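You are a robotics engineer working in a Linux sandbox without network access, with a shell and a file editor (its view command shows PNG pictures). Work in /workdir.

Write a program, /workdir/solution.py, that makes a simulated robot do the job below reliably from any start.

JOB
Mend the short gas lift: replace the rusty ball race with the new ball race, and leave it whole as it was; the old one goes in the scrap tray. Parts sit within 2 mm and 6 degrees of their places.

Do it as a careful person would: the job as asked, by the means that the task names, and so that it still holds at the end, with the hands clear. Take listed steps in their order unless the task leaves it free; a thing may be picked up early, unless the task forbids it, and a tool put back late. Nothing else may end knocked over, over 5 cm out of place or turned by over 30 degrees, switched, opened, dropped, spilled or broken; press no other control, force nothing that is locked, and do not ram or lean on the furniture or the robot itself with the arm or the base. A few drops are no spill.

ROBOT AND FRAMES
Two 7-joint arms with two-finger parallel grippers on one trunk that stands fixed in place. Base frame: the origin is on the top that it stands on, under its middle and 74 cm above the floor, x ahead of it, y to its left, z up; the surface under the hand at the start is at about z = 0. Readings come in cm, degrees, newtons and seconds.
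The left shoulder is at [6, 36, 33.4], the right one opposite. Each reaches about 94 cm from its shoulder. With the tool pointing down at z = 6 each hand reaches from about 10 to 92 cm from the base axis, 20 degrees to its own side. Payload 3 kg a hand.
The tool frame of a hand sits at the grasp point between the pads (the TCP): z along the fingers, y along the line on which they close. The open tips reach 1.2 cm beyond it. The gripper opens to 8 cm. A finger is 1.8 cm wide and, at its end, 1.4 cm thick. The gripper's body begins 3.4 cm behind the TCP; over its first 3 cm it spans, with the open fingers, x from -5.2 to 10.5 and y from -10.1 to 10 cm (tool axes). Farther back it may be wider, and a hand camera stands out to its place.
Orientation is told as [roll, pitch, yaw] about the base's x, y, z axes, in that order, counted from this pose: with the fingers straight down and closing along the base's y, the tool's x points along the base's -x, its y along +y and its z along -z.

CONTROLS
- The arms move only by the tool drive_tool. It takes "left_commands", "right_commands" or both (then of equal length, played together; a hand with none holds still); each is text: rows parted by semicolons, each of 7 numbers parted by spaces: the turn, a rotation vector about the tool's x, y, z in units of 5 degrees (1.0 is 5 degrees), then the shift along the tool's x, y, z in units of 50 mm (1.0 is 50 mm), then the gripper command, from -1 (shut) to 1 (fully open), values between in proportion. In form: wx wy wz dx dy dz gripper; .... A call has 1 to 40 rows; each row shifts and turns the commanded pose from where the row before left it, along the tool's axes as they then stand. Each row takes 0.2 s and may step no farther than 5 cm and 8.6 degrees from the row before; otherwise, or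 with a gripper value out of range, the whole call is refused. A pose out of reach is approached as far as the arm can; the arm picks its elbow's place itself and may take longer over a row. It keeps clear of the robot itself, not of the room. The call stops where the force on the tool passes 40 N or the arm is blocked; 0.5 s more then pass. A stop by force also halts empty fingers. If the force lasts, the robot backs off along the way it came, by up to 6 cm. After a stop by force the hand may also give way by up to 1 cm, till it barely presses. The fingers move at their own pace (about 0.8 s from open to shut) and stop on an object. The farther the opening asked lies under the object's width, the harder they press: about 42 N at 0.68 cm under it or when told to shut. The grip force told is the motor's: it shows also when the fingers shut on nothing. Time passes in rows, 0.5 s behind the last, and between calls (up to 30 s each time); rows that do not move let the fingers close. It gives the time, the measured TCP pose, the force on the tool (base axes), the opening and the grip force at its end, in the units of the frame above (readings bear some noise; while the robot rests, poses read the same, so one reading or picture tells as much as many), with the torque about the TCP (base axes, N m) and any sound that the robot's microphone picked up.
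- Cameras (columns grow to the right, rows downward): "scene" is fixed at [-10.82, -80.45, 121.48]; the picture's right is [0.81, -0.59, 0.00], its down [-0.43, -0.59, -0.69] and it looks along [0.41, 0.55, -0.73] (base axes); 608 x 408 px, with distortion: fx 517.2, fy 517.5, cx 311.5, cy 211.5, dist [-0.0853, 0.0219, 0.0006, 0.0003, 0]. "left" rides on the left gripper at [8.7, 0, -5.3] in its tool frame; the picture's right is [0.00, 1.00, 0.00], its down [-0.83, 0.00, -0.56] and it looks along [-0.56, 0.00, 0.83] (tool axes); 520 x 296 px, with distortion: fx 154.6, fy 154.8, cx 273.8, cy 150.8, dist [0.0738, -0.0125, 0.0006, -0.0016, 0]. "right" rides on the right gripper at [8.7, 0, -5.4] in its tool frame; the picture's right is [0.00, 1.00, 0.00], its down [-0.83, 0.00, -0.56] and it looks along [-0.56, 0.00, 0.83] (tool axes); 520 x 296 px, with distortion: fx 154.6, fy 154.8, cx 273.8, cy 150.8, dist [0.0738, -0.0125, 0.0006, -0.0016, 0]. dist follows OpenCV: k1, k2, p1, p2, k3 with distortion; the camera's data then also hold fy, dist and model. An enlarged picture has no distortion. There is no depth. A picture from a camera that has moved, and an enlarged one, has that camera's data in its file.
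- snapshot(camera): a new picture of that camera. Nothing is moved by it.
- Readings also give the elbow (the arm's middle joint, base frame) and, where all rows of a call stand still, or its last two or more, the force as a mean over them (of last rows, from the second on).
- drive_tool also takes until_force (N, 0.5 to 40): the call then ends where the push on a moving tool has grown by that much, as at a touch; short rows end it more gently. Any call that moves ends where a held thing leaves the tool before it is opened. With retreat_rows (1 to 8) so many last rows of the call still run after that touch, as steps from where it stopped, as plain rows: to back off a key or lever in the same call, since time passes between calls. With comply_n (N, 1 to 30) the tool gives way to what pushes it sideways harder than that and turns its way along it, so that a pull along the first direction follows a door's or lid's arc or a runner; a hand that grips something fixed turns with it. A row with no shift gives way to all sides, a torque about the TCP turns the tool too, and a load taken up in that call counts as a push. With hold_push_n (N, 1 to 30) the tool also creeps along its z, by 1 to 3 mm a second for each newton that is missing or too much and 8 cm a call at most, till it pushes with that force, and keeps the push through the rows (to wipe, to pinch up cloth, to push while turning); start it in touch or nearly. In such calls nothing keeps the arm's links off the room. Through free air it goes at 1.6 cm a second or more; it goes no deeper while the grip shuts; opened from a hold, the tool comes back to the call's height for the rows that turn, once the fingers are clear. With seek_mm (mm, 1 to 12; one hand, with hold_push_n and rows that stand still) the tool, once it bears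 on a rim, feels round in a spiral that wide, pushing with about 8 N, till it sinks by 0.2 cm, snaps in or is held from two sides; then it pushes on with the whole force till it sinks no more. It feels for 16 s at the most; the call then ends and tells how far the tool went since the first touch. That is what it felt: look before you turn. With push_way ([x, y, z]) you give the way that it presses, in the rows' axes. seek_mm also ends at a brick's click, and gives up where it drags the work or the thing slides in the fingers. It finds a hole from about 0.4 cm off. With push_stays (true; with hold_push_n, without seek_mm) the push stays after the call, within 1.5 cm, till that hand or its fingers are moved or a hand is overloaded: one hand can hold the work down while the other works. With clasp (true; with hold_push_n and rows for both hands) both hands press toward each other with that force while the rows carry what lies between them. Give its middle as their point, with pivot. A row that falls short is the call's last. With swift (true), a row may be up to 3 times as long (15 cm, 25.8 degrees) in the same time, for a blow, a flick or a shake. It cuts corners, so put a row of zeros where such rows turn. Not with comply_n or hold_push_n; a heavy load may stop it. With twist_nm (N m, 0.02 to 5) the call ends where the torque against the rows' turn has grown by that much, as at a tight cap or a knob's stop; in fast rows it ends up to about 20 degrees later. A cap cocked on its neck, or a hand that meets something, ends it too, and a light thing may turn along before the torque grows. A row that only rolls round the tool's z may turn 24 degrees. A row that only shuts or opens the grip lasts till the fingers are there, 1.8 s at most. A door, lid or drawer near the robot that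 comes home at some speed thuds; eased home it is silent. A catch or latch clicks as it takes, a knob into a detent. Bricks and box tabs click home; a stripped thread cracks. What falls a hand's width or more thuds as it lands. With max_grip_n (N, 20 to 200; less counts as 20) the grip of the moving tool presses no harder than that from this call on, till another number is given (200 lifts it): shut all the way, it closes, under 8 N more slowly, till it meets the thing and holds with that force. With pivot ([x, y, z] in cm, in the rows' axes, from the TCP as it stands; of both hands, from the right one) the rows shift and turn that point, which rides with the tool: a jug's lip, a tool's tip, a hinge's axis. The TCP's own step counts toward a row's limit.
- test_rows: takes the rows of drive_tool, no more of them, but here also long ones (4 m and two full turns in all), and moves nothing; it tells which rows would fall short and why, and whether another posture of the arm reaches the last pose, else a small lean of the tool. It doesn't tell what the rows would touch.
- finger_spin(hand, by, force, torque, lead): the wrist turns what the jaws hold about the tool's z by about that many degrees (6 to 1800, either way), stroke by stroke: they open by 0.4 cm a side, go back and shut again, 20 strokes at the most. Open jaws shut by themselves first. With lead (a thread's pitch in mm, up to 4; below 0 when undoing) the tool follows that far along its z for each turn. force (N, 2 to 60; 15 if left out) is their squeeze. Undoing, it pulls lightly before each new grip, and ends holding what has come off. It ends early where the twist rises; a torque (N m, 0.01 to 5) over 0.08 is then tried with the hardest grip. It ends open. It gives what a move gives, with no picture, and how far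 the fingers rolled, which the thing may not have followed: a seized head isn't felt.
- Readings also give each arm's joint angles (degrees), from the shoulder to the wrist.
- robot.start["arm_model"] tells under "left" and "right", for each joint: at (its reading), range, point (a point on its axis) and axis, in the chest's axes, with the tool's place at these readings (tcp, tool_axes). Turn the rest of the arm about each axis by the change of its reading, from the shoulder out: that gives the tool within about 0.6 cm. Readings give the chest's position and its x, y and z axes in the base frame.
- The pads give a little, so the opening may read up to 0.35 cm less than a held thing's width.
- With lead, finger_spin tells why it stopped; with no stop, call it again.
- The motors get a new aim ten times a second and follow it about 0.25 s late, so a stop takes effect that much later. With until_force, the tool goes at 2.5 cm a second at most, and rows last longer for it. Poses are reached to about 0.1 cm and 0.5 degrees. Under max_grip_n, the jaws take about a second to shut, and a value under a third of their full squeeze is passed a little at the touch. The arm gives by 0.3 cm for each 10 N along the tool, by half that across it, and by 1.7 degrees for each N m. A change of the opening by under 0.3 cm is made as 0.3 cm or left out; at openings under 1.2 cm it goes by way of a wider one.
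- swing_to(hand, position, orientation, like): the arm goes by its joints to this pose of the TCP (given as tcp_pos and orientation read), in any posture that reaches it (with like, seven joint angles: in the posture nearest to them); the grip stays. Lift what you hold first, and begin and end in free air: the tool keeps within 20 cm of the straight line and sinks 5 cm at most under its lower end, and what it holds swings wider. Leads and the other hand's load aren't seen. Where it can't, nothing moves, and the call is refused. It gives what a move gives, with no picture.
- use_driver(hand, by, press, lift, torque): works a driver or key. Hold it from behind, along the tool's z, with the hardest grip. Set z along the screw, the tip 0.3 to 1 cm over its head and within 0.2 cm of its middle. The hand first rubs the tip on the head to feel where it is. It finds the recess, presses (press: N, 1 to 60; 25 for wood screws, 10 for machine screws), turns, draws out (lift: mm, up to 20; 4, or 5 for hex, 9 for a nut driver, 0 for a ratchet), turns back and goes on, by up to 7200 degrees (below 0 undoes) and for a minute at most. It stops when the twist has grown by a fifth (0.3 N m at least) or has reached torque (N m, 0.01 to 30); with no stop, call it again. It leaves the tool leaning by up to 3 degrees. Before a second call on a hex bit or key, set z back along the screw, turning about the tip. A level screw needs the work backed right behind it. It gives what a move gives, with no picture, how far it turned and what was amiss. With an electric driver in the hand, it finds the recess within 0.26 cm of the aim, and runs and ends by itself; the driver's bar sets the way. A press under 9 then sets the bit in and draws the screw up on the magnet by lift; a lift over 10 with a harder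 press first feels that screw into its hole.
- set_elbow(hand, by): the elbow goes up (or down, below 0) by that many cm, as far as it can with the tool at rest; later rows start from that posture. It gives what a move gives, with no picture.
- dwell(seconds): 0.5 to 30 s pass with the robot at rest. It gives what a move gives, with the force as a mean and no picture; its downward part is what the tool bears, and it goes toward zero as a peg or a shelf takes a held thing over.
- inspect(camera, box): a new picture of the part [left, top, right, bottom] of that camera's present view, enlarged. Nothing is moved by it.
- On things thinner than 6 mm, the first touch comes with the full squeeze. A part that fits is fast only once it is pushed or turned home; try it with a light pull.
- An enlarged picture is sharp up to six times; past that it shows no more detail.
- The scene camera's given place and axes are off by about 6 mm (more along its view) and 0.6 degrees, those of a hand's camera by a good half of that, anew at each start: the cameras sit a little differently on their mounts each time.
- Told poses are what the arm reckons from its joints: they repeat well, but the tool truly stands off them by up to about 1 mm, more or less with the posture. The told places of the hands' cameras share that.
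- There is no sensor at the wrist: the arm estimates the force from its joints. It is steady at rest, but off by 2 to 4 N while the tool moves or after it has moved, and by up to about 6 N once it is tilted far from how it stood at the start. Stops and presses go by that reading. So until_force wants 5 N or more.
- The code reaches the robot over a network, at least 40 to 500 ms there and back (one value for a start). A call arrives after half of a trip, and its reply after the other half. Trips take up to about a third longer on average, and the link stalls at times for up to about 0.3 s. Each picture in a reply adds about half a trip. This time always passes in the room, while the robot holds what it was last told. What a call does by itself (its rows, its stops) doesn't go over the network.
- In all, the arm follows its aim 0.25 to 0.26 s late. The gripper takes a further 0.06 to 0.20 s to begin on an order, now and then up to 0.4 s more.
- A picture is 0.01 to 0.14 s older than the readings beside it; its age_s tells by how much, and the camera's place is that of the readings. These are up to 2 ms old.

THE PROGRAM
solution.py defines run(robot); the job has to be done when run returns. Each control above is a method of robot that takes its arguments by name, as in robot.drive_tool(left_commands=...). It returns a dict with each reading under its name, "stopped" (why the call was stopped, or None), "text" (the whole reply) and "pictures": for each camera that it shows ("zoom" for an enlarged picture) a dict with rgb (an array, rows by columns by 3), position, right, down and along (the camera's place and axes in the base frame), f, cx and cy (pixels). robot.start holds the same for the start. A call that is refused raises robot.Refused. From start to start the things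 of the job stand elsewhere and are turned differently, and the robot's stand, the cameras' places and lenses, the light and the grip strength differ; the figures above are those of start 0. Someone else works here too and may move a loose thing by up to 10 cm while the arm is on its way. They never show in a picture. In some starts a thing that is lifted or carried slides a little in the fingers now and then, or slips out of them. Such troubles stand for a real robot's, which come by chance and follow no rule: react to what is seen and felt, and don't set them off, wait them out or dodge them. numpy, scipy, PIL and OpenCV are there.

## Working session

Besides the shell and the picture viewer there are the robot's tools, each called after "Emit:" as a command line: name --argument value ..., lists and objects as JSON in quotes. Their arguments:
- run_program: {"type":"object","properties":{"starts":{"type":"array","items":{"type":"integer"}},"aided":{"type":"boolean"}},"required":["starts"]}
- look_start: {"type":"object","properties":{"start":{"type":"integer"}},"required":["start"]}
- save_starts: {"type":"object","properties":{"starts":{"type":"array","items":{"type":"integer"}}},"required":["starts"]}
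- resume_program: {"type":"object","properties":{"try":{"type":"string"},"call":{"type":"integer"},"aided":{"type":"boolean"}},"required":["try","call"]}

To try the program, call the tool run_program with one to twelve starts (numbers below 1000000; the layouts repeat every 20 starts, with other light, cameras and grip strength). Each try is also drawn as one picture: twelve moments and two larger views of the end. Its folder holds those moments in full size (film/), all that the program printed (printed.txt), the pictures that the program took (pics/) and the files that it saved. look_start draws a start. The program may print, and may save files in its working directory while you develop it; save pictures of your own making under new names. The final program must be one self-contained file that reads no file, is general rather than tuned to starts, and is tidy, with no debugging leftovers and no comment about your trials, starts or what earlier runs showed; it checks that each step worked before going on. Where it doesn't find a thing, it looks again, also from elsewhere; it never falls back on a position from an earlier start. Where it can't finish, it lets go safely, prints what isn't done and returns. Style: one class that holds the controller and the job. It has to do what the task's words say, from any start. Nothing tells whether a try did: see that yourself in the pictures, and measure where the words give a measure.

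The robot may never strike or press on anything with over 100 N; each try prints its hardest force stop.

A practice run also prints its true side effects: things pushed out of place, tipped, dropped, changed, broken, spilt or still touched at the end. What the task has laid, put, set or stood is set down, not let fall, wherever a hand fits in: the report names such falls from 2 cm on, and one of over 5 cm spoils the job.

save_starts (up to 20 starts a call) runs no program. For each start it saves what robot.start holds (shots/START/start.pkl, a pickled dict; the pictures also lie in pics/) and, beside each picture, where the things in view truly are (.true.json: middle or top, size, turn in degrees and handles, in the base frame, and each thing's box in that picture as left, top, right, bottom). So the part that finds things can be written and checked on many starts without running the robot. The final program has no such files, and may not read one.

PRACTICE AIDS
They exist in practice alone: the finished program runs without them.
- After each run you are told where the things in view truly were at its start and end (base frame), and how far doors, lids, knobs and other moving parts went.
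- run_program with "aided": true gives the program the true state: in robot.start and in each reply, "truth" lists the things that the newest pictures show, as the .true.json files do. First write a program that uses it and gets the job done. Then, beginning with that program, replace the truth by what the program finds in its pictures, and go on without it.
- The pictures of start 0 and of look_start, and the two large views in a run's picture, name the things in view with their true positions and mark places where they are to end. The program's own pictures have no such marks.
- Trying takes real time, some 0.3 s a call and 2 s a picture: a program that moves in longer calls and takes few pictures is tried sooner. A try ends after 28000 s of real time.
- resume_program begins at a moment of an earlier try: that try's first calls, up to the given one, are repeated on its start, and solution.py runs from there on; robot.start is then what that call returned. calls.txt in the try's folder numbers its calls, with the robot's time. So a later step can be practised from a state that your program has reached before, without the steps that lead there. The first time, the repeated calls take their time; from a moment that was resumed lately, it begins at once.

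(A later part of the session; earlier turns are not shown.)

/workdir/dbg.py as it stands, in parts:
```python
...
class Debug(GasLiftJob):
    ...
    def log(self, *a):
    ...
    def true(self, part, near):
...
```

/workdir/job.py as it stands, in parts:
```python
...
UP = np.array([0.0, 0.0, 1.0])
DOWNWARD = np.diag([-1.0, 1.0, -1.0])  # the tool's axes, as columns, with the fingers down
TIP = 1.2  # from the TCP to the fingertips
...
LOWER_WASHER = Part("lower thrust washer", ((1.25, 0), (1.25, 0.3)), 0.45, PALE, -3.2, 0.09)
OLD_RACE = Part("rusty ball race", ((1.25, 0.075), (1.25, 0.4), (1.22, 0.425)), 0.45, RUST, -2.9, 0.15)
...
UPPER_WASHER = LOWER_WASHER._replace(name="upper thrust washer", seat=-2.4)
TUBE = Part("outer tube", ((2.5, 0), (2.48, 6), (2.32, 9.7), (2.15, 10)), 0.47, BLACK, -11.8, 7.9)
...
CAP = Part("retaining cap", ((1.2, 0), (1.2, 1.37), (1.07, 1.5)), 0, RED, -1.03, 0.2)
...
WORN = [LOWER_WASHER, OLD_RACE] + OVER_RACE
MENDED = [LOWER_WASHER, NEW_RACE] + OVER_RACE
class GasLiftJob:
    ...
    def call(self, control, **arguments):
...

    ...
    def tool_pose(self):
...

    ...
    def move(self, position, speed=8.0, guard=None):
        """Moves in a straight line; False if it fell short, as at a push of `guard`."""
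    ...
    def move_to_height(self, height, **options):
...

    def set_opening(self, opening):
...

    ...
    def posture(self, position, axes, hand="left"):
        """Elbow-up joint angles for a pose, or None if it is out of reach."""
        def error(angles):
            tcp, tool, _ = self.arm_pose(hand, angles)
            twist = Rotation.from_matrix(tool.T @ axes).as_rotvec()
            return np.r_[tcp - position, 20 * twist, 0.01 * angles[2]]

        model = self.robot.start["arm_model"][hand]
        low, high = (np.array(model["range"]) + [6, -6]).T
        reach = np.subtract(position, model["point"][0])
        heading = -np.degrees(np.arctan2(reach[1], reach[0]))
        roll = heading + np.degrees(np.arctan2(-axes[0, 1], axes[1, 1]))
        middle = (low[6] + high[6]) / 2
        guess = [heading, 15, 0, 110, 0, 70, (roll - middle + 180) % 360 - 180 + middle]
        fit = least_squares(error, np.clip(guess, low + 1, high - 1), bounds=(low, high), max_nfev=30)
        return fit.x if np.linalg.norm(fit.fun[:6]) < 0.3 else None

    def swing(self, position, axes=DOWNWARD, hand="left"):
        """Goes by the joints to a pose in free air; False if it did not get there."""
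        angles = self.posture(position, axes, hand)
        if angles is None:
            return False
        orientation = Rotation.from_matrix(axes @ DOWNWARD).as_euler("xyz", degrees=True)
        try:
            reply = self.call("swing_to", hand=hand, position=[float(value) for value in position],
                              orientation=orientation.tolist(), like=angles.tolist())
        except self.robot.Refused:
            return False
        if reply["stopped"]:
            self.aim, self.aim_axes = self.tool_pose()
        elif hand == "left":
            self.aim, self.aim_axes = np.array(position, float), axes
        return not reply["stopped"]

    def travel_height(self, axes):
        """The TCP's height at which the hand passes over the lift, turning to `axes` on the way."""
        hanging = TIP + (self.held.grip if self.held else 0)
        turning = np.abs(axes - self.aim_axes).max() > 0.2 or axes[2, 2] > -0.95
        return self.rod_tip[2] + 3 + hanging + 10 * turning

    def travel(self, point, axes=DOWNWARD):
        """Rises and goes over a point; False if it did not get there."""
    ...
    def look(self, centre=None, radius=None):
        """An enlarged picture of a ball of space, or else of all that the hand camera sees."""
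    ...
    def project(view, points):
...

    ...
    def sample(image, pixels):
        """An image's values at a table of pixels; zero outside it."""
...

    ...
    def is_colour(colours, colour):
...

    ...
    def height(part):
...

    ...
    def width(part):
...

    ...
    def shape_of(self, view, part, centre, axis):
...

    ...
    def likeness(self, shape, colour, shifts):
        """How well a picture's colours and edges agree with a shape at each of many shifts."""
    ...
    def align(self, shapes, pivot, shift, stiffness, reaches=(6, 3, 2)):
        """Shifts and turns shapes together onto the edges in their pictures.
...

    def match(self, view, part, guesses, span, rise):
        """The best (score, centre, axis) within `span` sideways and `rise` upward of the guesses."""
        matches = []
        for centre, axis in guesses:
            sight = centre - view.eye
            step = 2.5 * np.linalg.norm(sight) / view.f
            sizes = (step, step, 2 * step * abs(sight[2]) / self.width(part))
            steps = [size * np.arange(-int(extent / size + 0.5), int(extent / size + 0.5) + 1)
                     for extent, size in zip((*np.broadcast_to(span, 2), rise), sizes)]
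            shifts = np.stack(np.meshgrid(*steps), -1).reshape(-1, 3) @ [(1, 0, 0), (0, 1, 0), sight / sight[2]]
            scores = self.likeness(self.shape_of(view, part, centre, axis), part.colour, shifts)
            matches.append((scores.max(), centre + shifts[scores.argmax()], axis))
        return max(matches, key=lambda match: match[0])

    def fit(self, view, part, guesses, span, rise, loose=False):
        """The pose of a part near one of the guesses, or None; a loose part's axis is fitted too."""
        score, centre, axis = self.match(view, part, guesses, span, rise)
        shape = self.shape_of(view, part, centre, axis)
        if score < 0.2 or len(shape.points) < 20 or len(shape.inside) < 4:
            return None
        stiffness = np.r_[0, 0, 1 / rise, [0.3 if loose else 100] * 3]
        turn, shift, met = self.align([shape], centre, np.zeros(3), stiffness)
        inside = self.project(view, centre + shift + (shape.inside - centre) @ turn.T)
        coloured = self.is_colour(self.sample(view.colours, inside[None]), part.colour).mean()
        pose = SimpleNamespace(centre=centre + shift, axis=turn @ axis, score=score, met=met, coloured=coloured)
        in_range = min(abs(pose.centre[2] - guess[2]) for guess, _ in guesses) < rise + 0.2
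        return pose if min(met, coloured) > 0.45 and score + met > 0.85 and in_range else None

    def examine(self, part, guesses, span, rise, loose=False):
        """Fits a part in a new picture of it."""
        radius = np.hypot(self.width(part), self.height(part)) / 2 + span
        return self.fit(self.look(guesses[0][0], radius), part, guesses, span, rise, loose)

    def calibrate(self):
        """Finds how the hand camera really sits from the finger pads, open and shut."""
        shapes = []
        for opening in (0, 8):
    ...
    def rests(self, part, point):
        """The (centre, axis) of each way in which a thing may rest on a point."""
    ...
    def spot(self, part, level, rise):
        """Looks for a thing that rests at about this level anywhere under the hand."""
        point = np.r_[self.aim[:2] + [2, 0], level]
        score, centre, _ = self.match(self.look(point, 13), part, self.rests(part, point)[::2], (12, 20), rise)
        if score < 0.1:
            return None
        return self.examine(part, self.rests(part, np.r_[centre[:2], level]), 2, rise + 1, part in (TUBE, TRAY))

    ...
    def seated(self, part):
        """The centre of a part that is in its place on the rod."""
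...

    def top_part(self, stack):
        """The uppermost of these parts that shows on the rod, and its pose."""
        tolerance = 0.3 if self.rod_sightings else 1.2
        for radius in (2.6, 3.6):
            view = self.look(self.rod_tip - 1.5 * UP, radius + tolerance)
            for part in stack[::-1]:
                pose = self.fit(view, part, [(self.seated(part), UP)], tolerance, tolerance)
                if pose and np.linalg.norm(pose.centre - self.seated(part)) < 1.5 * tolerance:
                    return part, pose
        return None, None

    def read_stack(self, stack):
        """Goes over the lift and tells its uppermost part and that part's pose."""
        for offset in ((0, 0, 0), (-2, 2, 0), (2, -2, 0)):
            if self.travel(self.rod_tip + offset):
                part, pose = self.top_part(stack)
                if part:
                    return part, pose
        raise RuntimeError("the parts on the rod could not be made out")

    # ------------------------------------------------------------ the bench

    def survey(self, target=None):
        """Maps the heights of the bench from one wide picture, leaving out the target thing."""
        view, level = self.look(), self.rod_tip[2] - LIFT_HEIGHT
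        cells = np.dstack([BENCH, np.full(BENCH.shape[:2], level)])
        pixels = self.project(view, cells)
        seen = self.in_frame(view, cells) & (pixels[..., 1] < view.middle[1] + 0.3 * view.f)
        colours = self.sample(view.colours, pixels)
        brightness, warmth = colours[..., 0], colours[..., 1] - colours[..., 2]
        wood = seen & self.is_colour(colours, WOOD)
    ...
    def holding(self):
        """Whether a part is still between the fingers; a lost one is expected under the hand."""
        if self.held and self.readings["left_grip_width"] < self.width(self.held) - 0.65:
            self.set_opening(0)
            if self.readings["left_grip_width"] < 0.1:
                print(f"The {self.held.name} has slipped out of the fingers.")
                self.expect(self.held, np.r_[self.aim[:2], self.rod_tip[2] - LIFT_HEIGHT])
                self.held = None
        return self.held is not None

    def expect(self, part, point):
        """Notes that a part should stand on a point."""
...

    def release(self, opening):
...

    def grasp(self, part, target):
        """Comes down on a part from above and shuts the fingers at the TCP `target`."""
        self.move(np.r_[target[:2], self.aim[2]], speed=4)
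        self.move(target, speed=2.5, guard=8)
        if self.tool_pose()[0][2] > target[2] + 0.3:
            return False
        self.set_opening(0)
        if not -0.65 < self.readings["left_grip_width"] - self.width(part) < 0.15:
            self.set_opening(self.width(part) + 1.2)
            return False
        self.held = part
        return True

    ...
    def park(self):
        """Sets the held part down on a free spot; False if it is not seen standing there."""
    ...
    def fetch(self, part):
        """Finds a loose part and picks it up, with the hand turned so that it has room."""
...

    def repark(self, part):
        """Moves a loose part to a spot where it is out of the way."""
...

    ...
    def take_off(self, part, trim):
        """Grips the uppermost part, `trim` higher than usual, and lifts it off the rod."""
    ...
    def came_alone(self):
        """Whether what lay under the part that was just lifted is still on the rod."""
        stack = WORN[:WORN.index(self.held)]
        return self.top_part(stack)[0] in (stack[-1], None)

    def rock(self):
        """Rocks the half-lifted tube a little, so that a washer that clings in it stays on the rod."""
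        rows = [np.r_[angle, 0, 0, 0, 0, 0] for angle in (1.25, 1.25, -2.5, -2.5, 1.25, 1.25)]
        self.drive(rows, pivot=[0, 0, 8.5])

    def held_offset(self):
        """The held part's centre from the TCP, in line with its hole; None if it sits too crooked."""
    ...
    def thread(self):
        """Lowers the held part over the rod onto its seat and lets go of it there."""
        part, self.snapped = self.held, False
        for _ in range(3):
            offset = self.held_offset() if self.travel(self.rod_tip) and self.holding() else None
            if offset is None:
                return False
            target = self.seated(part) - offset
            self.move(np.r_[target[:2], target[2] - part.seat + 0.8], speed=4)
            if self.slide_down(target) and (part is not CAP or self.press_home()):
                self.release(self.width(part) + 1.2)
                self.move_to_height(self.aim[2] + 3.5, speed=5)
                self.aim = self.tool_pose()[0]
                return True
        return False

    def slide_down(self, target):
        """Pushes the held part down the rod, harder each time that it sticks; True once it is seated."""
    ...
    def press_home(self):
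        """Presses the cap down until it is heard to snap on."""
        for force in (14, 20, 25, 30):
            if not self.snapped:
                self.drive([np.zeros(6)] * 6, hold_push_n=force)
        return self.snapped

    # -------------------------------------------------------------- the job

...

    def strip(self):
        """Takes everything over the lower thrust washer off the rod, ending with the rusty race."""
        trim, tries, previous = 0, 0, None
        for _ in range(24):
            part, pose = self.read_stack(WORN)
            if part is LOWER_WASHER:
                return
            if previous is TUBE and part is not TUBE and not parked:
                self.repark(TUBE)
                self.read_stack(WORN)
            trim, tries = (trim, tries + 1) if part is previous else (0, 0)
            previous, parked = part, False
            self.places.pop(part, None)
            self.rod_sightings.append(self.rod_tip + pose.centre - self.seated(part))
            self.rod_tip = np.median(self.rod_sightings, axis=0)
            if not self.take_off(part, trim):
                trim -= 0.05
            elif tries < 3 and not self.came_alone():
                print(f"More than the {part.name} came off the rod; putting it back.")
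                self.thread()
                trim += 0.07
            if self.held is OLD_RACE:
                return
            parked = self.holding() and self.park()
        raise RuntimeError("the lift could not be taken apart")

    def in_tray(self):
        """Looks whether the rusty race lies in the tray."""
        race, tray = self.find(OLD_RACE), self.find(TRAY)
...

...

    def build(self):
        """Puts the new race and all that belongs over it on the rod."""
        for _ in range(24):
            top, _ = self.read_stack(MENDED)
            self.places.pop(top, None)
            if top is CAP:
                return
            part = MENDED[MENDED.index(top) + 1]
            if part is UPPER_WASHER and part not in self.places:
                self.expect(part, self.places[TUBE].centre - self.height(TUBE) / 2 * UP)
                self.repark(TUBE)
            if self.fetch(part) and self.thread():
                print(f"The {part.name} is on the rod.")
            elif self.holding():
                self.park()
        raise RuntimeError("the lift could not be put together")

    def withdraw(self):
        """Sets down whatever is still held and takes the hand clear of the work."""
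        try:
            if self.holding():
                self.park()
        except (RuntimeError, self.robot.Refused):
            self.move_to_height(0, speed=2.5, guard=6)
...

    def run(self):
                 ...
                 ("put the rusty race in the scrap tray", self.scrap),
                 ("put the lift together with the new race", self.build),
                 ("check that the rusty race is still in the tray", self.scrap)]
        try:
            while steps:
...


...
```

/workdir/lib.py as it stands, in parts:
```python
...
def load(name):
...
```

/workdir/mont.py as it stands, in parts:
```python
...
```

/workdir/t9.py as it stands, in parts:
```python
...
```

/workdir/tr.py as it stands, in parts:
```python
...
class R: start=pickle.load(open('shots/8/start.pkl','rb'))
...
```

```bash
cd /workdir && python3 mont.py v/m1.png 3 0.9 runs/031_start8/v024.png runs/031_start8/v028.png runs/031_start8/v032.png runs/031_start19/v027.png runs/031_start19/v031.png runs/031_start19/v012.png runs/031_start1/v050.png runs/031_start1/v052.png runs/031_start9/v024.png; grep -v '^$' runs/031_start19/printed.txt | cut -c1-200 | sed -n '12,45p';  grep -v '^$' runs/031_start1/printed.txt | cut -c1-200 | grep -B14 -A8 'nofit v050 upper'; python3 - <<'EOF'
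import pickle
for f in ('031_start8/v024','031_start8/v028','031_start19/v027','031_start19/v031','031_start1/v050'):
    p=pickle.load(open('/workdir/runs/'+f+'.pkl','rb')); print(f,[(t['name'],t['centre'],t['tilt'],t['foot_top_z']) for t in p['truth'] if t['centre'][2]>18])
EOF
```

```text
t=9.8   fit v010 scrap tray [22.42  0.83  1.8 ] [ 0.346 -0.936  0.057] score 0.71 met 0.94 col 1.00 ERR [ 0.22  0.13 -0.4 ] tilt 0
Done: find the lift, the new race and the tray.
t=14.9 #16 swing [32.17, -22.16, 26.27] [0.1, 0.1, 0.0] F [-1.7, 1.3, 0.3] w 7.96 q 64 19 2 103 -1 58 66  
t=14.9   fit v011 retaining cap [ 32.09 -21.98  21.92]  score 0.64 met 0.91 col 1.00 ERR [ 0.09  0.02 -0.08] tilt 0
t=16.6 #18 drive [32.18, -22.13, 26.29] [0.0, 0.0, 0.0] F [-1.7, 1.4, 0.6] w 3.61 q 64 19 2 103 -1 58 66  
t=17.4 #19 drive [32.09, -21.96, 26.26] [0.0, 0.0, 0.0] F [-1.5, 1.5, 0.0] w 3.61 q 64 19 2 104 -1 57 66  
t=19.6 #20 drive [32.1, -21.97, 22.52] [0.0, 0.0, 0.0] F [-1.4, -0.4, -0.1] w 3.61 q 64 21 2 106 -1 53 66 {'until_force': 8} 
t=20.6 #21 drive [32.1, -21.98, 22.54] [0.0, 0.0, 0.0] F [-1.4, -0.4, 0.4] w 2.31 q 64 21 2 106 -1 53 66  
t=22.7 #22 drive [32.11, -22.01, 24.74] [0.0, 0.0, 0.0] F [-0.9, 0.1, -1.5] w 2.31 q 64 20 2 105 -1 56 66   heard: pop
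t=23.7 #23 drive [32.08, -21.99, 26.6] [0.0, 0.0, 0.0] F [-2.2, -0.1, -0.7] w 2.31 q 64 19 2 104 -1 58 66  
t=23.7   fit v012 end washer [ 31.81 -21.92  21.27]  score 0.41 met 0.50 col 0.92 ERR [-0.19 -0.02  0.27] tilt 0
t=23.7   nofit v012 nylon washer score 0.16 met -1.00
t=23.7   fit v012 outer tube [ 32.02 -21.95  15.43]  score 0.37 met 0.76 col 0.64 ERR [ 0.02  0.05 -0.07] tilt 0
More than the retaining cap came off the rod; putting it back.
t=23.7   fit v013 retaining cap [ 32.06 -21.99  26.02] [-0.005 -0.     1.   ] score 0.65 met 0.80 col 1.00 ERR [ 0.06  0.01 -0.08] tilt 0
t=25.6 #26 drive [32.07, -22.0, 24.33] [0.0, 0.0, 0.0] F [-1.3, 0.3, -0.8] w 2.31 q 64 20 2 105 -1 55 66  
t=27.7 #27 drive [32.1, -21.97, 22.66] [0.1, 0.0, 0.0] F [-1.6, 0.7, 1.3] w 2.31 q 64 21 2 106 -1 53 66 {'until_force': 6} TOUCH
t=29.5 #28 drive [32.12, -22.02, 22.63] [-0.1, 0.0, 0.0] F [-4.1, 5.8, 14.1] w 2.31 q 64 21 2 106 -1 53 66 {'hold_push_n': 14} 
t=31.3 #29 drive [32.09, -22.02, 22.52] [-0.2, -0.1, 0.0] F [-5.1, 8.9, 20.4] w 2.31 q 64 21 2 106 -1 53 66 {'hold_push_n': 20}  heard: snap
t=32.7 #30 drive [32.08, -22.01, 22.51] [-0.2, -0.1, 0.0] F [-1.4, 0.5, 0.7] w 3.61 q 64 21 2 106 -1 53 66  
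t=34.1 #31 drive [32.07, -21.97, 25.12] [-0.2, -0.1, 0.0] F [-1.3, 0.5, -0.6] w 3.61 q 63 19 3 105 -1 56 66  
t=35.1 #32 drive [32.1, -21.98, 26.39] [-0.2, -0.1, 0.0] F [-1.6, 0.9, -0.5] w 3.61 q 63 19 3 104 -1 57 66  
t=35.9 #33 drive [32.1, -21.98, 26.38] [-0.2, -0.1, 0.0] F [-1.6, 0.9, -0.4] w 3.61 q 63 19 3 104 -1 57 66  
t=35.9   fit v014 retaining cap [ 32.05 -22.    21.94]  score 0.65 met 0.91 col 1.00 ERR [ 0.05  0.   -0.06] tilt 0
t=36.9 #35 drive [32.1, -21.98, 26.38] [-0.2, -0.1, 0.0] F [-1.6, 0.9, -0.4] w 3.61 q 63 19 3 104 -1 57 66  
t=37.6 #36 drive [32.1, -21.98, 26.38] [-0.2, -0.1, 0.0] F [-1.6, 0.9, -0.5] w 3.61 q 63 19 3 104 -1 57 66  
t=39.8 #37 drive [32.07, -22.01, 22.62] [-0.1, -0.1, 0.0] F [-0.2, 1.0, 0.6] w 3.61 q 63 21 3 106 -1 53 67 {'until_force': 8} 
t=40.9 #38 drive [32.07, -22.0, 22.6] [-0.2, -0.1, 0.0] F [-0.2, 1.0, 0.7] w 2.31 q 63 21 3 106 -1 53 67  
t=43.1 #39 drive [32.12, -22.05, 24.77] [-0.2, -0.1, 0.0] F [-0.5, 0.0, -1.4] w 2.31 q 63 20 3 105 -1 55 67   heard: pop
t=44.1 #40 drive [32.1, -22.02, 26.58] [-0.2, -0.1, 0.0] F [-0.8, -0.3, -0.4] w 2.31 q 63 18 3 104 -1 58 67  
t=44.1   fit v015 end washer [ 32.03 -21.99  20.92]  score 0.40 met 0.82 col 0.89 ERR [ 0.03  0.01 -0.08] tilt 0
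t=46.2 #43 swing [29.99, -4.49, 26.63] [-0.1, -0.1, 0.0] F [-1.8, -0.5, -0.3] w 2.31 q 58 -8 2 139 0 50 59  
t=49.6 #44 drive [29.99, -4.5, 4.76] [-0.2, -0.1, 0.0] F [-2.7, 0.9, -1.0] w 2.31 q 57 21 2 142 -2 17 61  
t=52.3 #45 drive [29.95, -4.46, 2.23] [-0.1, 0.0, 0.0] F [-1.5, 1.3, -0.3] w 2.31 q 57 26 2 141 -3 14 62 {'until_force': 6} TOUCH
t=239.7 #165 drive [21.51, -4.03, 2.14] [0.0, 0.0, -0.1] F [0.8, -0.2, 2.8] w 3.67 q 67 23 1 148 -3 9 71 {'until_force': 8} 
t=241.0 #166 drive [21.51, -4.01, 2.14] [0.1, 0.0, -0.1] F [1.1, 0.7, 5.7] w 2.35 q 67 23 1 148 -3 9 71  
t=242.4 #167 drive [21.44, -3.97, 4.09] [0.0, 0.0, -0.1] F [0.3, 0.1, -0.7] w 2.35 q 67 19 2 149 -3 12 71  
t=244.7 #168 drive [21.51, -3.96, 26.63] [0.0, -0.1, -0.1] F [1.1, -2.0, 0.2] w 2.35 q 68 -15 1 146 0 49 69  
t=246.9 #169 swing [32.02, -21.95, 26.54] [0.0, -0.1, -0.1] F [-0.6, -1.0, -0.4] w 2.35 q 65 18 1 104 0 58 66  
t=246.9   fit v049 upper thrust washer [ 32.08 -21.94  25.4 ] [-0.01   0.001  1.   ] score 0.50 met 0.71 col 1.00 ERR [ 0.08  0.06 -0.1 ] tilt 0
t=248.9 #171 drive [31.98, -21.94, 24.34] [0.0, 0.0, -0.1] F [-0.6, -1.4, 0.2] w 2.35 q 65 20 1 105 0 55 66  
t=252.3 #172 drive [32.0, -21.96, 21.14] [0.0, -0.1, -0.1] F [1.3, -1.7, 1.5] w 2.35 q 65 22 1 106 -1 51 66 {'until_force': 6} TOUCH
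t=253.5 #173 drive [32.0, -21.96, 21.14] [0.0, -0.1, -0.1] F [1.4, -1.7, 1.2] w 3.67 q 65 22 1 106 -1 51 66  
t=255.1 #174 drive [31.95, -21.92, 24.72] [0.0, -0.1, -0.1] F [-0.4, -2.1, -1.2] w 3.67 q 64 20 2 105 -1 55 66  
The upper thrust washer is on the rod.
t=256.2 #175 drive [31.92, -21.88, 26.39] [0.0, -0.1, -0.1] F [-1.1, -2.5, 0.2] w 3.67 q 64 18 2 104 -1 58 66  
t=257.2 #176 drive [31.92, -21.88, 26.38] [0.0, -0.1, -0.1] F [-1.0, -2.5, 0.1] w 3.67 q 64 18 2 104 -1 58 66  
t=257.2   nofit v050 nylon washer score 0.12 met -1.00
t=257.2   nofit v050 upper thrust washer score 0.38 met 0.43
t=257.2   nofit v050 lower thrust washer score 0.36 met 0.45
t=257.2   nofit v051 nylon washer score 0.11 met -1.00
t=257.2   nofit v051 upper thrust washer score 0.36 met 0.44
t=257.2   nofit v051 lower thrust washer score 0.34 met 0.46
t=259.3 #179 swing [29.98, -19.95, 26.54] [-0.1, -0.1, -0.1] F [0.9, -2.1, 0.0] w 3.67 q 65 14 2 110 -1 56 67  
t=259.3   nofit v052 nylon washer score 0.10 met -1.00
t=259.3   fit v052 upper thrust washer [ 32.05 -21.95  20.04]  score 0.44 met 0.81 col 1.00 ERR [0.05 0.05 0.04] tilt 0
t=262.1 #181 swing [40.98, 17.03, 26.48] [0.0, 0.0, -0.1] F [-1.1, -1.7, 0.1] w 3.67 q 29 -21 -1 152 0 49 29  Traceback (most recent call last):
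  File "<stdin>", line 3, in <module>
KeyError: 'centre'
```

View /workdir/v/m1.png

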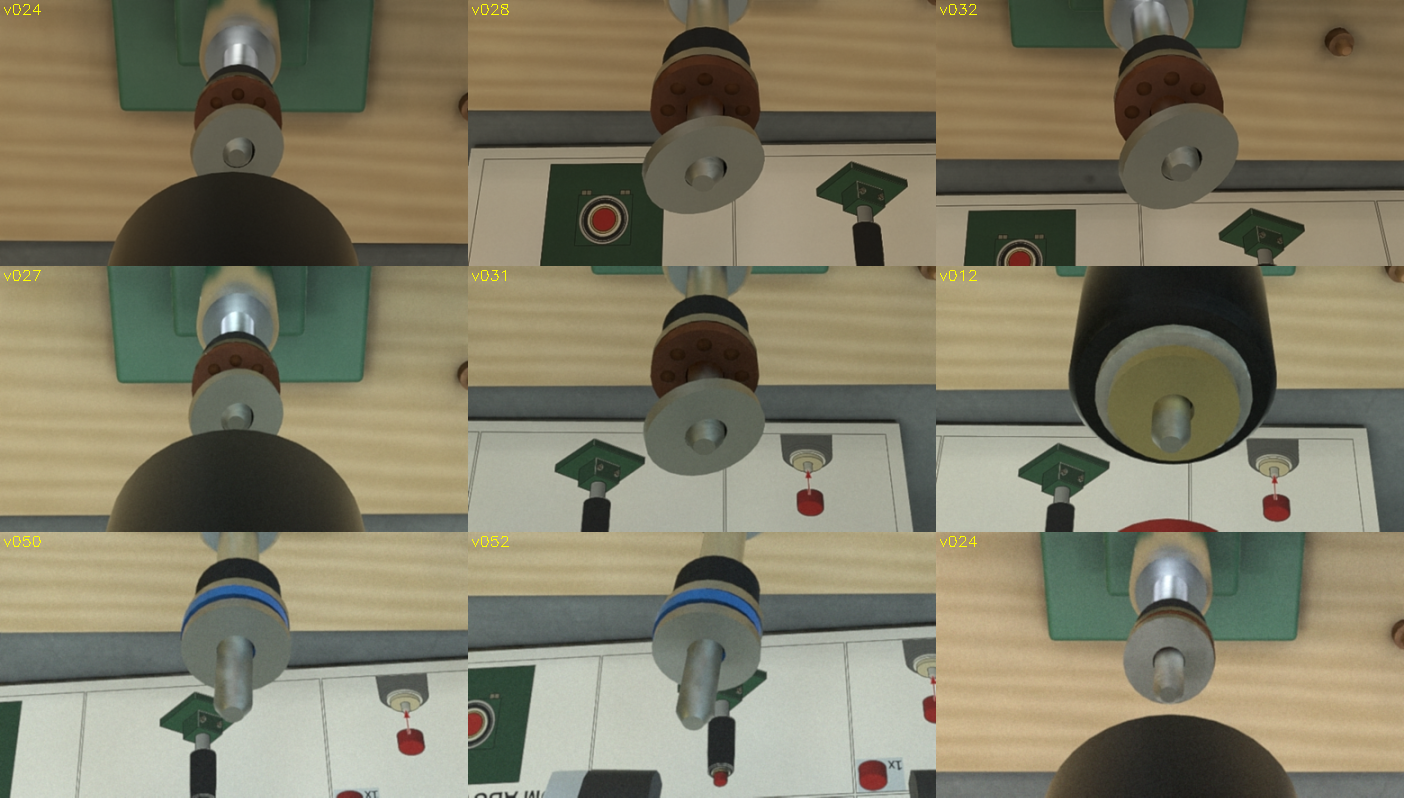

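```bash
cd /workdir && python3 - <<'EOF'
import re,glob
for f in sorted(glob.glob('runs/031_*/printed.txt')):
    prev=''
    for l in open(f):
        m=re.search(r' q (-?\d+) (-?\d+) (-?\d+)',l)
        if m:
            if abs(int(m[3]))>20: print(f[5:16],l[:150].rstrip())
EOF
grep -v '^$' runs/031_start12/printed.txt | cut -c1-170 | sed -n '/has slipped/,/outer tube is on/p'
```

```text
The outer tube has slipped out of the fingers.
t=239.8 #191 drive [41.48, 16.47, 23.01] [0.2, 0.0, -0.2] F [-1.0, 0.8, -0.3] w 0.0 q 28 -16 1 152 0 43 28  
t=240.8 #192 drive [41.51, 16.42, 26.48] [0.2, 0.0, -0.2] F [-0.6, -0.5, -1.7] w 0.0 q 28 -19 1 150 0 49 28  
t=243.6 #193 swing [32.09, -21.88, 26.48] [0.1, 0.1, 0.1] F [-0.6, 0.0, 0.6] w 0.0 q 64 18 2 104 -1 58 66  
t=243.6   nofit v055 nylon washer score 0.20 met -1.00
t=243.6   fit v055 upper thrust washer [ 32.06 -22.01  20.03]  score 0.43 met 0.80 col 1.00 ERR [ 0.06 -0.01  0.03] tilt 0
t=246.6 #195 swing [41.61, 16.37, 26.48] [0.0, 0.0, 0.0] F [-1.2, -0.3, 0.0] w 0.0 q 29 -19 0 150 0 49 29  
t=246.6   nofit v056 outer tube score 0.06 met -1.00
t=247.7 #197 swing [39.58, 16.38, 26.44] [0.0, -0.1, 0.0] F [0.3, 1.0, 0.8] w 0.0 q 30 -23 1 153 0 50 30  
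t=247.7   scan v057 outer tube 0.51 [47.8 20.3  3.4] [0.87 0.5  0.  ] 2.9s
t=247.7   fit v058 outer tube [48.57 20.33  2.06] [0.862 0.507 0.017] score 0.73 met 0.88 col 1.00 ERR [ 0.37 -0.07 -0.44] tilt 90
t=253.9 #200 swing [44.55, 20.34, 26.43] [0.0, 0.0, 0.0] F [-1.6, 0.0, 1.7] w 0.0 q 22 -18 0 148 0 49 22  
t=255.7 #202 drive [44.55, 20.33, 26.44] [0.0, 0.0, 0.0] F [-1.7, 0.0, 1.5] w 7.51 q 22 -18 0 148 0 49 22  
t=256.9 #203 drive [44.53, 20.32, 28.46] [0.0, -0.1, 0.0] F [-0.4, 0.4, -0.5] w 7.51 q 22 -19 0 147 0 52 22  
t=258.3 #204 drive [44.48, 20.35, 36.54] [0.0, 0.0, 0.0] F [0.9, 0.4, -0.4] w 7.51 q 22 -25 0 139 0 66 22  
t=260.0 #205 swing [51.15, 21.85, 36.48] [-0.1, 44.1, 30.5] F [-1.5, 1.2, -0.4] w 7.51 q 10 7 -5 106 26 104 34  
t=269.9 #206 drive [51.09, 21.84, 13.11] [-0.1, 44.1, 30.5] F [-1.1, -0.2, 2.0] w 7.51 q 7 25 1 117 26 77 23 {'until_force': 10} 
t=269.9   fit v060 outer tube [48.2  20.33  2.44] [ 0.864  0.502 -0.019] score 0.64 met 0.97 col 0.97 ERR [ 0.   -0.07 -0.06] tilt 90
t=273.1 #208 drive [50.71, 21.81, 6.96] [-0.1, 44.0, 30.5] F [0.4, -0.3, 1.4] w 7.51 q 7 32 1 116 27 71 21 {'until_force': 10} 
t=273.1   fit v061 outer tube [48.21 20.33  2.46] [ 0.865  0.502 -0.018] score 0.74 met 0.96 col 0.97 ERR [ 0.01 -0.07 -0.04] tilt 90
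t=274.1 #210 drive [50.72, 21.81, 6.95] [-0.1, 44.0, 30.5] F [-0.3, -0.1, 1.2] w 7.51 q 7 32 1 116 27 71 21  
t=276.5 #211 drive [50.74, 21.81, 2.47] [-0.1, 44.0, 30.5] F [-1.1, 0.7, 2.3] w 7.51 q 7 38 2 114 27 67 19 {'until_force': 8} 
t=278.2 #212 drive [50.73, 21.82, 2.46] [-0.1, 44.0, 30.5] F [-1.0, 0.9, 2.3] w 4.78 q 7 38 2 114 27 67 19  
t=279.4 #213 drive [50.71, 21.84, 4.45] [-0.1, 43.9, 30.5] F [-1.6, 0.8, -1.2] w 4.78 q 7 35 1 116 27 68 20  
t=282.8 #214 drive [50.77, 21.86, 44.36] [-0.1, 44.0, 30.5] F [-1.4, 0.3, -1.3] w 4.78 q 4 5 1 97 26 113 38  
t=288.5 #215 swing [48.53, 29.96, 44.36] [0.0, -45.4, -179.8] F [-0.6, -1.4, -2.0] w 4.78 q 6 7 -1 93 5 125 -173  
t=302.8 #216 drive [48.42, 29.98, 10.44] [-0.1, -45.0, -179.9] F [-1.3, 0.5, -1.1] w 4.78 q 5 28 1 116 4 81 -176 {'until_force': 10} 
t=305.4 #217 drive [48.46, 29.99, 7.95] [-0.1, -45.0, -179.9] F [0.1, -0.8, 0.3] w 4.78 q 5 31 2 116 4 78 -176 {'until_force': 6} TOUCH
t=306.4 #218 drive [48.46, 29.99, 7.94] [-0.1, -45.0, -179.9] F [-0.4, -1.0, 0.5] w 6.0 q 5 31 2 116 4 78 -176  
t=308.0 #219 drive [48.43, 29.97, 12.5] [-0.1, -44.9, -179.9] F [-1.2, -0.6, -0.4] w 6.0 q 4 25 2 117 4 83 -176  
t=309.1 #220 drive [48.42, 30.01, 14.48] [-0.1, -44.9, -179.9] F [-0.3, -1.3, 1.4] w 6.0 q 4 23 2 117 4 85 -175  
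t=311.3 #221 drive [48.42, 29.99, 36.48] [-0.1, -44.8, -180.0] F [-0.8, -0.3, -0.6] w 6.0 q 2 8 3 104 4 113 -174  
t=316.4 #222 swing [48.44, 29.96, 36.47] [0.0, 0.1, -0.1] F [-0.2, 0.5, -0.4] w 6.0 q 8 -22 0 137 0 65 8  
t=316.4   fit v062 outer tube [48.77 29.9   4.67] [ 0.002 -0.002  1.   ] score 0.62 met 0.74 col 1.00 ERR [ 0.17 -0.1  -0.33] tilt 0
t=317.5 #225 drive [48.45, 29.99, 36.46] [0.0, 0.1, -0.2] F [-0.2, 0.6, -0.3] w 6.29 q 8 -22 0 137 0 65 8  
t=318.7 #226 swing [48.76, 29.91, 26.42] [0.0, 0.2, -0.1] F [-2.5, 0.1, 1.3] w 6.29 q 8 -15 1 146 0 49 8  
t=320.3 #227 drive [48.75, 29.88, 19.75] [0.0, 0.1, -0.1] F [-0.6, -0.3, 0.9] w 6.29 q 7 -7 1 149 0 38 8  
t=320.3   fit v064 outer tube [48.7  29.98  4.81] [ 0.003 -0.003  1.   ] score 0.66 met 0.94 col 1.00 ERR [ 0.1  -0.02 -0.19] tilt 0
t=321.8 #229 drive [48.64, 30.0, 13.39] [0.1, 0.1, -0.1] F [-0.6, -0.5, 1.0] w 6.29 q 7 2 1 151 0 27 8  
t=321.8   fit v065 outer tube [48.67 30.01  4.9 ] [ 0.001 -0.004  1.   ] score 0.67 met 0.89 col 1.00 ERR [ 0.07  0.01 -0.1 ] tilt 0
t=322.8 #231 drive [48.63, 30.0, 13.39] [0.1, 0.1, -0.1] F [-0.7, -0.2, 1.6] w 6.29 q 7 2 1 151 0 27 8  
t=325.2 #232 drive [48.63, 30.01, 9.01] [0.1, 0.0, -0.1] F [0.4, 0.2, 1.0] w 6.29 q 7 10 1 150 -1 20 8 {'until_force': 8} 
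t=326.9 #233 drive [48.62, 30.01, 9.0] [0.1, 0.0, -0.1] F [0.7, 0.1, 1.0] w 4.81 q 7 10 1 150 -1 20 8  
t=328.1 #234 drive [48.6, 29.97, 11.01] [0.1, 0.0, -0.1] F [0.3, 1.9, -3.0] w 4.81 q 7 6 1 151 0 23 8  
t=330.4 #235 drive [48.54, 30.0, 34.36] [0.0, 0.1, -0.1] F [-0.4, 0.0, -1.9] w 4.81 q 7 -21 1 139 0 62 8  
t=333.5 #236 swing [32.13, -21.89, 34.39] [0.1, 0.1, -0.1] F [0.2, 0.3, -2.3] w 4.81 q 64 15 2 97 0 68 66  
t=333.5   fit v066 outer tube [ 32.14 -21.89  30.34] [-0.006  0.004  1.   ] score 0.67 met 0.89 col 1.00 ERR [ 0.04  0.01 -0.06] tilt 0
t=335.7 #238 drive [32.07, -21.98, 32.11] [0.1, 0.1, -0.2] F [1.0, -1.1, -1.7] w 4.81 q 64 16 2 99 0 65 66  
t=341.9 #239 drive [32.11, -22.03, 19.46] [0.1, 0.0, -0.2] F [-1.2, 0.5, -0.4] w 4.81 q 64 24 2 107 -1 49 66 {'until_force': 6} TOUCH
t=343.1 #240 drive [32.11, -22.03, 19.46] [0.1, 0.0, -0.2] F [-1.5, 0.4, 0.8] w 6.21 q 64 24 2 107 -1 49 66  
t=344.4 #241 drive [32.09, -22.0, 23.02] [0.1, 0.0, -0.2] F [-0.4, -0.7, -1.5] w 6.21 q 63 21 3 106 -1 54 66  
The outer tube is on the rod.
```

```bash
cd /workdir && python3 - <<'EOF'
s=open('job.py').read()
def rep(a,b):
    global s
    assert s.count(a)==1,(a,s.count(a)); s=s.replace(a,b)
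def between(start,end,new):
    global s
    i=s.index(start); j=s.index(end,i); s=s[:i]+new+s[j:]
rep("return fit.x if np.linalg.norm(fit.fun[:6]) < 0.3 else None","return fit.x if np.linalg.norm(fit.fun[:6]) < 0.3 and abs(fit.x[2]) < 10 else None")
between('''        orientation = Rotation.from_matrix(axes @ DOWNWARD)''','''    def travel_height''','''        orientation = Rotation.from_matrix(axes @ DOWNWARD).as_euler("xyz", degrees=True).tolist()
        for preference in ({"like": angles.tolist()}, {}):
            try:
                reply = self.call("swing_to", hand=hand, position=[float(value) for value in position],
                                  orientation=orientation, **preference)
            except self.robot.Refused:
                continue
            if reply["stopped"]:
                self.aim, self.aim_axes = self.tool_pose()
            elif hand == "left":
                self.aim, self.aim_axes = np.array(position, float), axes
            return not reply["stopped"]
        return False

''')
between('''    def match(self''','''    def examine(self''','''    def match(self, view, part, guesses, span, rise):
        """The (score, centre, axis) that suit a picture, best first.

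        They lie within `span` sideways and `rise` upward of the guessed (centre, axis) pairs.
        """
        matches = []
        for centre, axis in guesses:
            sight = centre - view.eye
            step = 2.5 * np.linalg.norm(sight) / view.f
            sizes = (step, step, 2 * step * abs(sight[2]) / self.width(part))
            xs, ys, zs = [size * np.arange(-int(extent / size + 0.5), int(extent / size + 0.5) + 1)
                          for extent, size in zip((*np.broadcast_to(span, 2), rise), sizes)]
            shape = self.shape_of(view, part, centre, axis)
            sideways = np.stack(np.meshgrid(xs, ys, 0), -1).reshape(-1, 3)
            for z in zs:
                shifts = sideways + z * sight / sight[2]
                scores = self.likeness(shape, part.colour, shifts)
                matches.append((scores.max(), centre + shifts[scores.argmax()], axis))
        return sorted(matches, key=lambda match: -match[0])

    def fit(self, view, part, guesses, span, rise, loose=False):
        """The pose of a part near one of the guesses, or None; a loose part's axis is fitted too."""
        best, stiffness = None, np.r_[0, 0, 1 / rise, [0.3 if loose else 100] * 3]
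        for score, centre, axis in self.match(view, part, guesses, span, rise)[:4]:
            shape = self.shape_of(view, part, centre, axis)
            if score < 0.2 or len(shape.points) < 20 or len(shape.inside) < 4:
                continue
            turn, shift, met = self.align([shape], centre, np.zeros(3), stiffness)
            inside = self.project(view, centre + shift + (shape.inside - centre) @ turn.T)
            coloured = self.is_colour(self.sample(view.colours, inside[None]), part.colour).mean()
            in_range = min(abs(centre[2] + shift[2] - guess[2]) for guess, _ in guesses) < rise + 0.1
            if in_range and min(met, coloured) > 0.45 and score + met > (best.merit if best else 0.85):
                best = SimpleNamespace(centre=centre + shift, axis=turn @ axis, merit=score + met, met=met, coloured=coloured)
        return best

''')
rep("self.rests(part, point)[::2], (12, 20), rise)\n","self.rests(part, point)[::2], (12, 20), rise)[0]\n")
between('''    def top_part(self''','''    # ------------------------------------------------------------ the bench''','''    def top_part(self, stack):
        """How many of these parts a look shows to be on the rod, and the pose of the uppermost."""
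        tolerance = 0.3 if self.rod_sightings else 1.2
        view = self.look(self.rod_tip - 1.5 * UP, 2.8 + tolerance)
        for count in range(len(stack), 0, -1):
            part = stack[count - 1]
            pose = self.fit(view, part, [(self.seated(part), UP)], tolerance, tolerance)
            if pose and np.linalg.norm(pose.centre - self.seated(part)) < 1.6 * tolerance:
                return count, pose
        return 0, None

    def read_stack(self, stack):
        """Goes over the lift and tells its uppermost part, out of this stack, and that part's pose."""
        expected = min([len(stack)] + [index for index, part in enumerate(stack) if part in self.places])
        count, pose = 0, None
        for attempt, offset in enumerate(((0, 0, 0), (0, 0, 0), (-2, 2, 0), (2, -2, 0))):
            if attempt == 1:
                self.sweep_rod()
            self.travel(self.rod_tip + offset)
            count, pose = max((count, pose), self.top_part(stack), key=lambda sighting: sighting[0])
            if count >= expected:
                break
        if not count:
            raise RuntimeError("the parts on the rod could not be made out")
        self.places.pop(stack[count - 1], None)
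        return stack[count - 1], pose

''')
between('''    def grasp(self''','''        self.set_opening(0)
        if not -0.65''','''    def feel_down(self, target):
        """Goes over a point and gently down to it; False if something is in the way."""
        self.move(np.r_[target[:2], self.aim[2]], speed=4)
        self.move(target, speed=2.5, guard=8)
        return self.tool_pose()[0][2] < target[2] + 0.3

    def grasp(self, part, target):
        """Comes down on a part from above and shuts the fingers at the TCP `target`."""
        if not self.feel_down(target):
            return False
''')
rep('''        stack = WORN[:WORN.index(self.held)]
        return self.top_part(stack)[0] in (stack[-1], None)
''','''        stack = WORN[:WORN.index(self.held)]
        return self.top_part(stack)[0] in (len(stack), 0)

    def sweep_rod(self):
        """Runs the nearly shut fingers down along the rod, so that a ring that hangs on it drops."""
        self.set_opening(1.4)
        if self.travel(self.rod_tip):
            self.feel_down(self.seated(LOWER_WASHER) + TIP * UP)
''')
rep('''            if self.slide_down(target) and (part is not CAP or self.press_home()):
                self.release(self.width(part) + 1.2)
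                self.move_to_height(self.aim[2] + 3.5, speed=5)
                self.aim = self.tool_pose()[0]
                return True
''','''            if self.slide_down(target):
                if part is CAP:
                    self.press_home()
                self.release(self.width(part) + 1.2)
                self.back_off()
                self.places.pop(part, None)
                return True
''')
rep('''        return self.snapped

''','''
    def back_off(self):
        self.move_to_height(self.aim[2] + 3.5, speed=5)
        self.aim = self.tool_pose()[0]

''')
between('''    def strip(self''','''    def in_tray(self''','''    def remove(self, part):
        """Takes the uppermost part off the rod and, unless it is the rusty race, parks it."""
        trim = 0
        for attempt in range(6):
            if not self.take_off(part, trim):
                trim -= 0.05
            elif attempt < 3 and not self.came_alone():
                print(f"More than the {part.name} came off the rod; putting it back.")
                self.thread()
                trim += 0.07
            if self.holding() and (part is OLD_RACE or self.park()):
                return
            if self.read_stack(WORN)[0] is not part:
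                if part is TUBE:
                    self.repark(TUBE)
                return
        raise RuntimeError(f"the {part.name} could not be taken off the rod")

    def strip(self):
        """Takes everything over the lower thrust washer off the rod, ending with the rusty race."""
        for part in WORN[:0:-1]:
            top, pose = self.read_stack(WORN)
            if top is part:
                self.rod_sightings.append(self.rod_tip + pose.centre - self.seated(part))
                self.rod_tip = np.median(self.rod_sightings, axis=0)
                self.remove(part)
            elif (part, top) == (UPPER_WASHER, OLD_RACE):
                print(f"The {part.name} has gone with the tube; uncovering it.")
                self.expect(part, self.places[TUBE].centre - self.height(TUBE) / 2 * UP)
                self.repark(TUBE)
            else:
                raise RuntimeError(f"the {top.name} is uppermost, not the {part.name}")

''')
between('''    def build(self''','''    def withdraw(self''','''    def build(self):
        """Puts the new race and all that belongs over it on the rod."""
        for _ in range(24):
            top, _ = self.read_stack(MENDED)
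            if top is CAP:
                return
            if self.fetch(MENDED[MENDED.index(top) + 1]) and not self.thread():
                if self.holding():
                    self.park()
                else:
                    self.sweep_rod()
        raise RuntimeError("the lift could not be put together")

    def secure_cap(self):
        """Presses the cap on with the fingertips if it has not been heard to snap on yet."""
        if not self.snapped:
            self.sweep_rod()
            self.press_home()
            self.back_off()
        if not self.snapped:
            raise RuntimeError("the cap was not heard to snap on")

''')
rep('''self.build),
''','''self.build),
                 ("press the cap home", self.secure_cap),
''')
open('job.py','w').write(s)
s=open('dbg.py').read()
between("    def match(self","    def survey",'''    def match(self, view, part, guesses, span, rise):
        t = _time.time(); R = super().match(view, part, guesses, span, rise); r = R[0]; self.score = r[0]; self.met = -1
        if np.ndim(span): self.log('  scan v%03d' % view.n, part.name, round(r[0], 2), r[1].round(1), r[2].round(2), '%.1fs' % (_time.time() - t))
        return R
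    def fit(self, view, part, guesses, span, rise, loose=False):
        p = super().fit(view, part, guesses, span, rise, loose)
        import pickle
        with open('fits.pkl', 'ab') as f: pickle.dump((view.n, part.name, guesses, span, rise, loose, p and p.centre), f)
        if p:
            t = self.true(part, p.centre)
            self.log('  fit v%03d' % view.n, part.name, p.centre.round(2), p.axis.round(3) if loose else '', 'merit %.2f met %.2f col %.2f' % (p.merit, p.met, p.coloured), 'ERR %s tilt %s' % ((p.centre - t['centre']).round(2), t['tilt']) if t else '')
        elif self.score >= 0.2 or span > 0.3: self.log('  nofit v%03d' % view.n, part.name, 'score %.2f met %.2f' % (self.score, self.met))
        return p
    def sweep_rod(self):
        self.log('SWEEP'); super().sweep_rod()
''')
open('dbg.py','w').write(s)
EOF
sed -i 's/^        sc,ce,_=j.match(\(.*\))$/        sc,ce,_=j.match(\1)[0]/' t9.py; python3 t9.py "upper thrust washer" '031_start1' '031_start8'; python3 t9.py "end washer" '031_start19'; cat job.py dbg.py > solution.py
```

```text
031_start1 v024 [ 32. -22.  38.] score 0.56 met 0.72 col 1.00 [ 0.16  0.01 -0.13] [-0. -0.  1.]
031_start1 v027 [ 32. -22.  26.] score 0.36 met 0.73 col 1.00 [ 0.03 -0.03  0.02] [-0. -0.  1.]
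031_start1 v030 [21. -4.  7.] score 0.56 met 0.85 col 1.00 [ 0.06  0.04 -0.03] [-0. -0.  1.]
031_start1 v038 [ 32. -22.  26.] score 0.37 met 0.72 col 1.00 [ 0.   -0.01 -0.04] [-0. -0.  1.]
031_start1 v044 [ 32. -22.  26.] score 0.13 NOFIT
031_start1 v045 [22. -4. 26.] score 0.80 met 0.84 col 1.00 [ 0.19  0.09 -0.14] [-0. -0.  1.]
031_start1 v047 [22. -4. 11.] score 0.59 met 0.89 col 1.00 [ 0.07  0.06 -0.07] [-0. -0.  1.]
031_start1 v048 [22. -4.  5.] score 0.54 met 0.82 col 1.00 [ 0.02  0.06 -0.04] [-0. -0.  1.]
031_start1 v049 [ 32. -22.  27.] score 0.50 met 0.72 col 1.00 [ 0.02  0.06 -0.06] [-0.  0.  1.]
031_start1 v050 [ 32. -22.  26.] score 0.38 met 0.75 col 1.00 [0.01 0.06 0.04] [-0. -0.  1.]
031_start1 v051 [ 32. -22.  26.] score 0.36 NOFIT
031_start1 v052 [ 30. -20.  27.] score 0.45 met 0.81 col 1.00 [0.04 0.05 0.04] [-0. -0.  1.]
031_start8 v024 [ 32. -22.  38.] score 0.33 NOFIT
031_start8 v025 [ 32. -22.  38.] score 0.32 NOFIT
031_start8 v032 [ 34. -24.  26.] score 0.29 NOFIT
031_start8 v033 [ 34. -24.  26.] score 0.33 NOFIT
031_start19 v012 [ 32. -22.  27.] score 0.42 met 0.82 col 0.89 [ 0.01 -0.03 -0.05] [-0.  0.  1.]
031_start19 v015 [ 32. -22.  27.] score 0.41 met 0.82 col 0.89 [ 0.03  0.01 -0.08] [-0.  0.  1.]
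031_start19 v018 [ 32. -22.  26.] score 0.41 met 0.79 col 0.89 [ 0.03  0.02 -0.06] [-0. -0.  1.]
031_start19 v021 [32.  2.  7.] score 0.65 met 0.97 col 1.00 [ 0.03  0.01 -0.07] [-0.  0.  1.]
```

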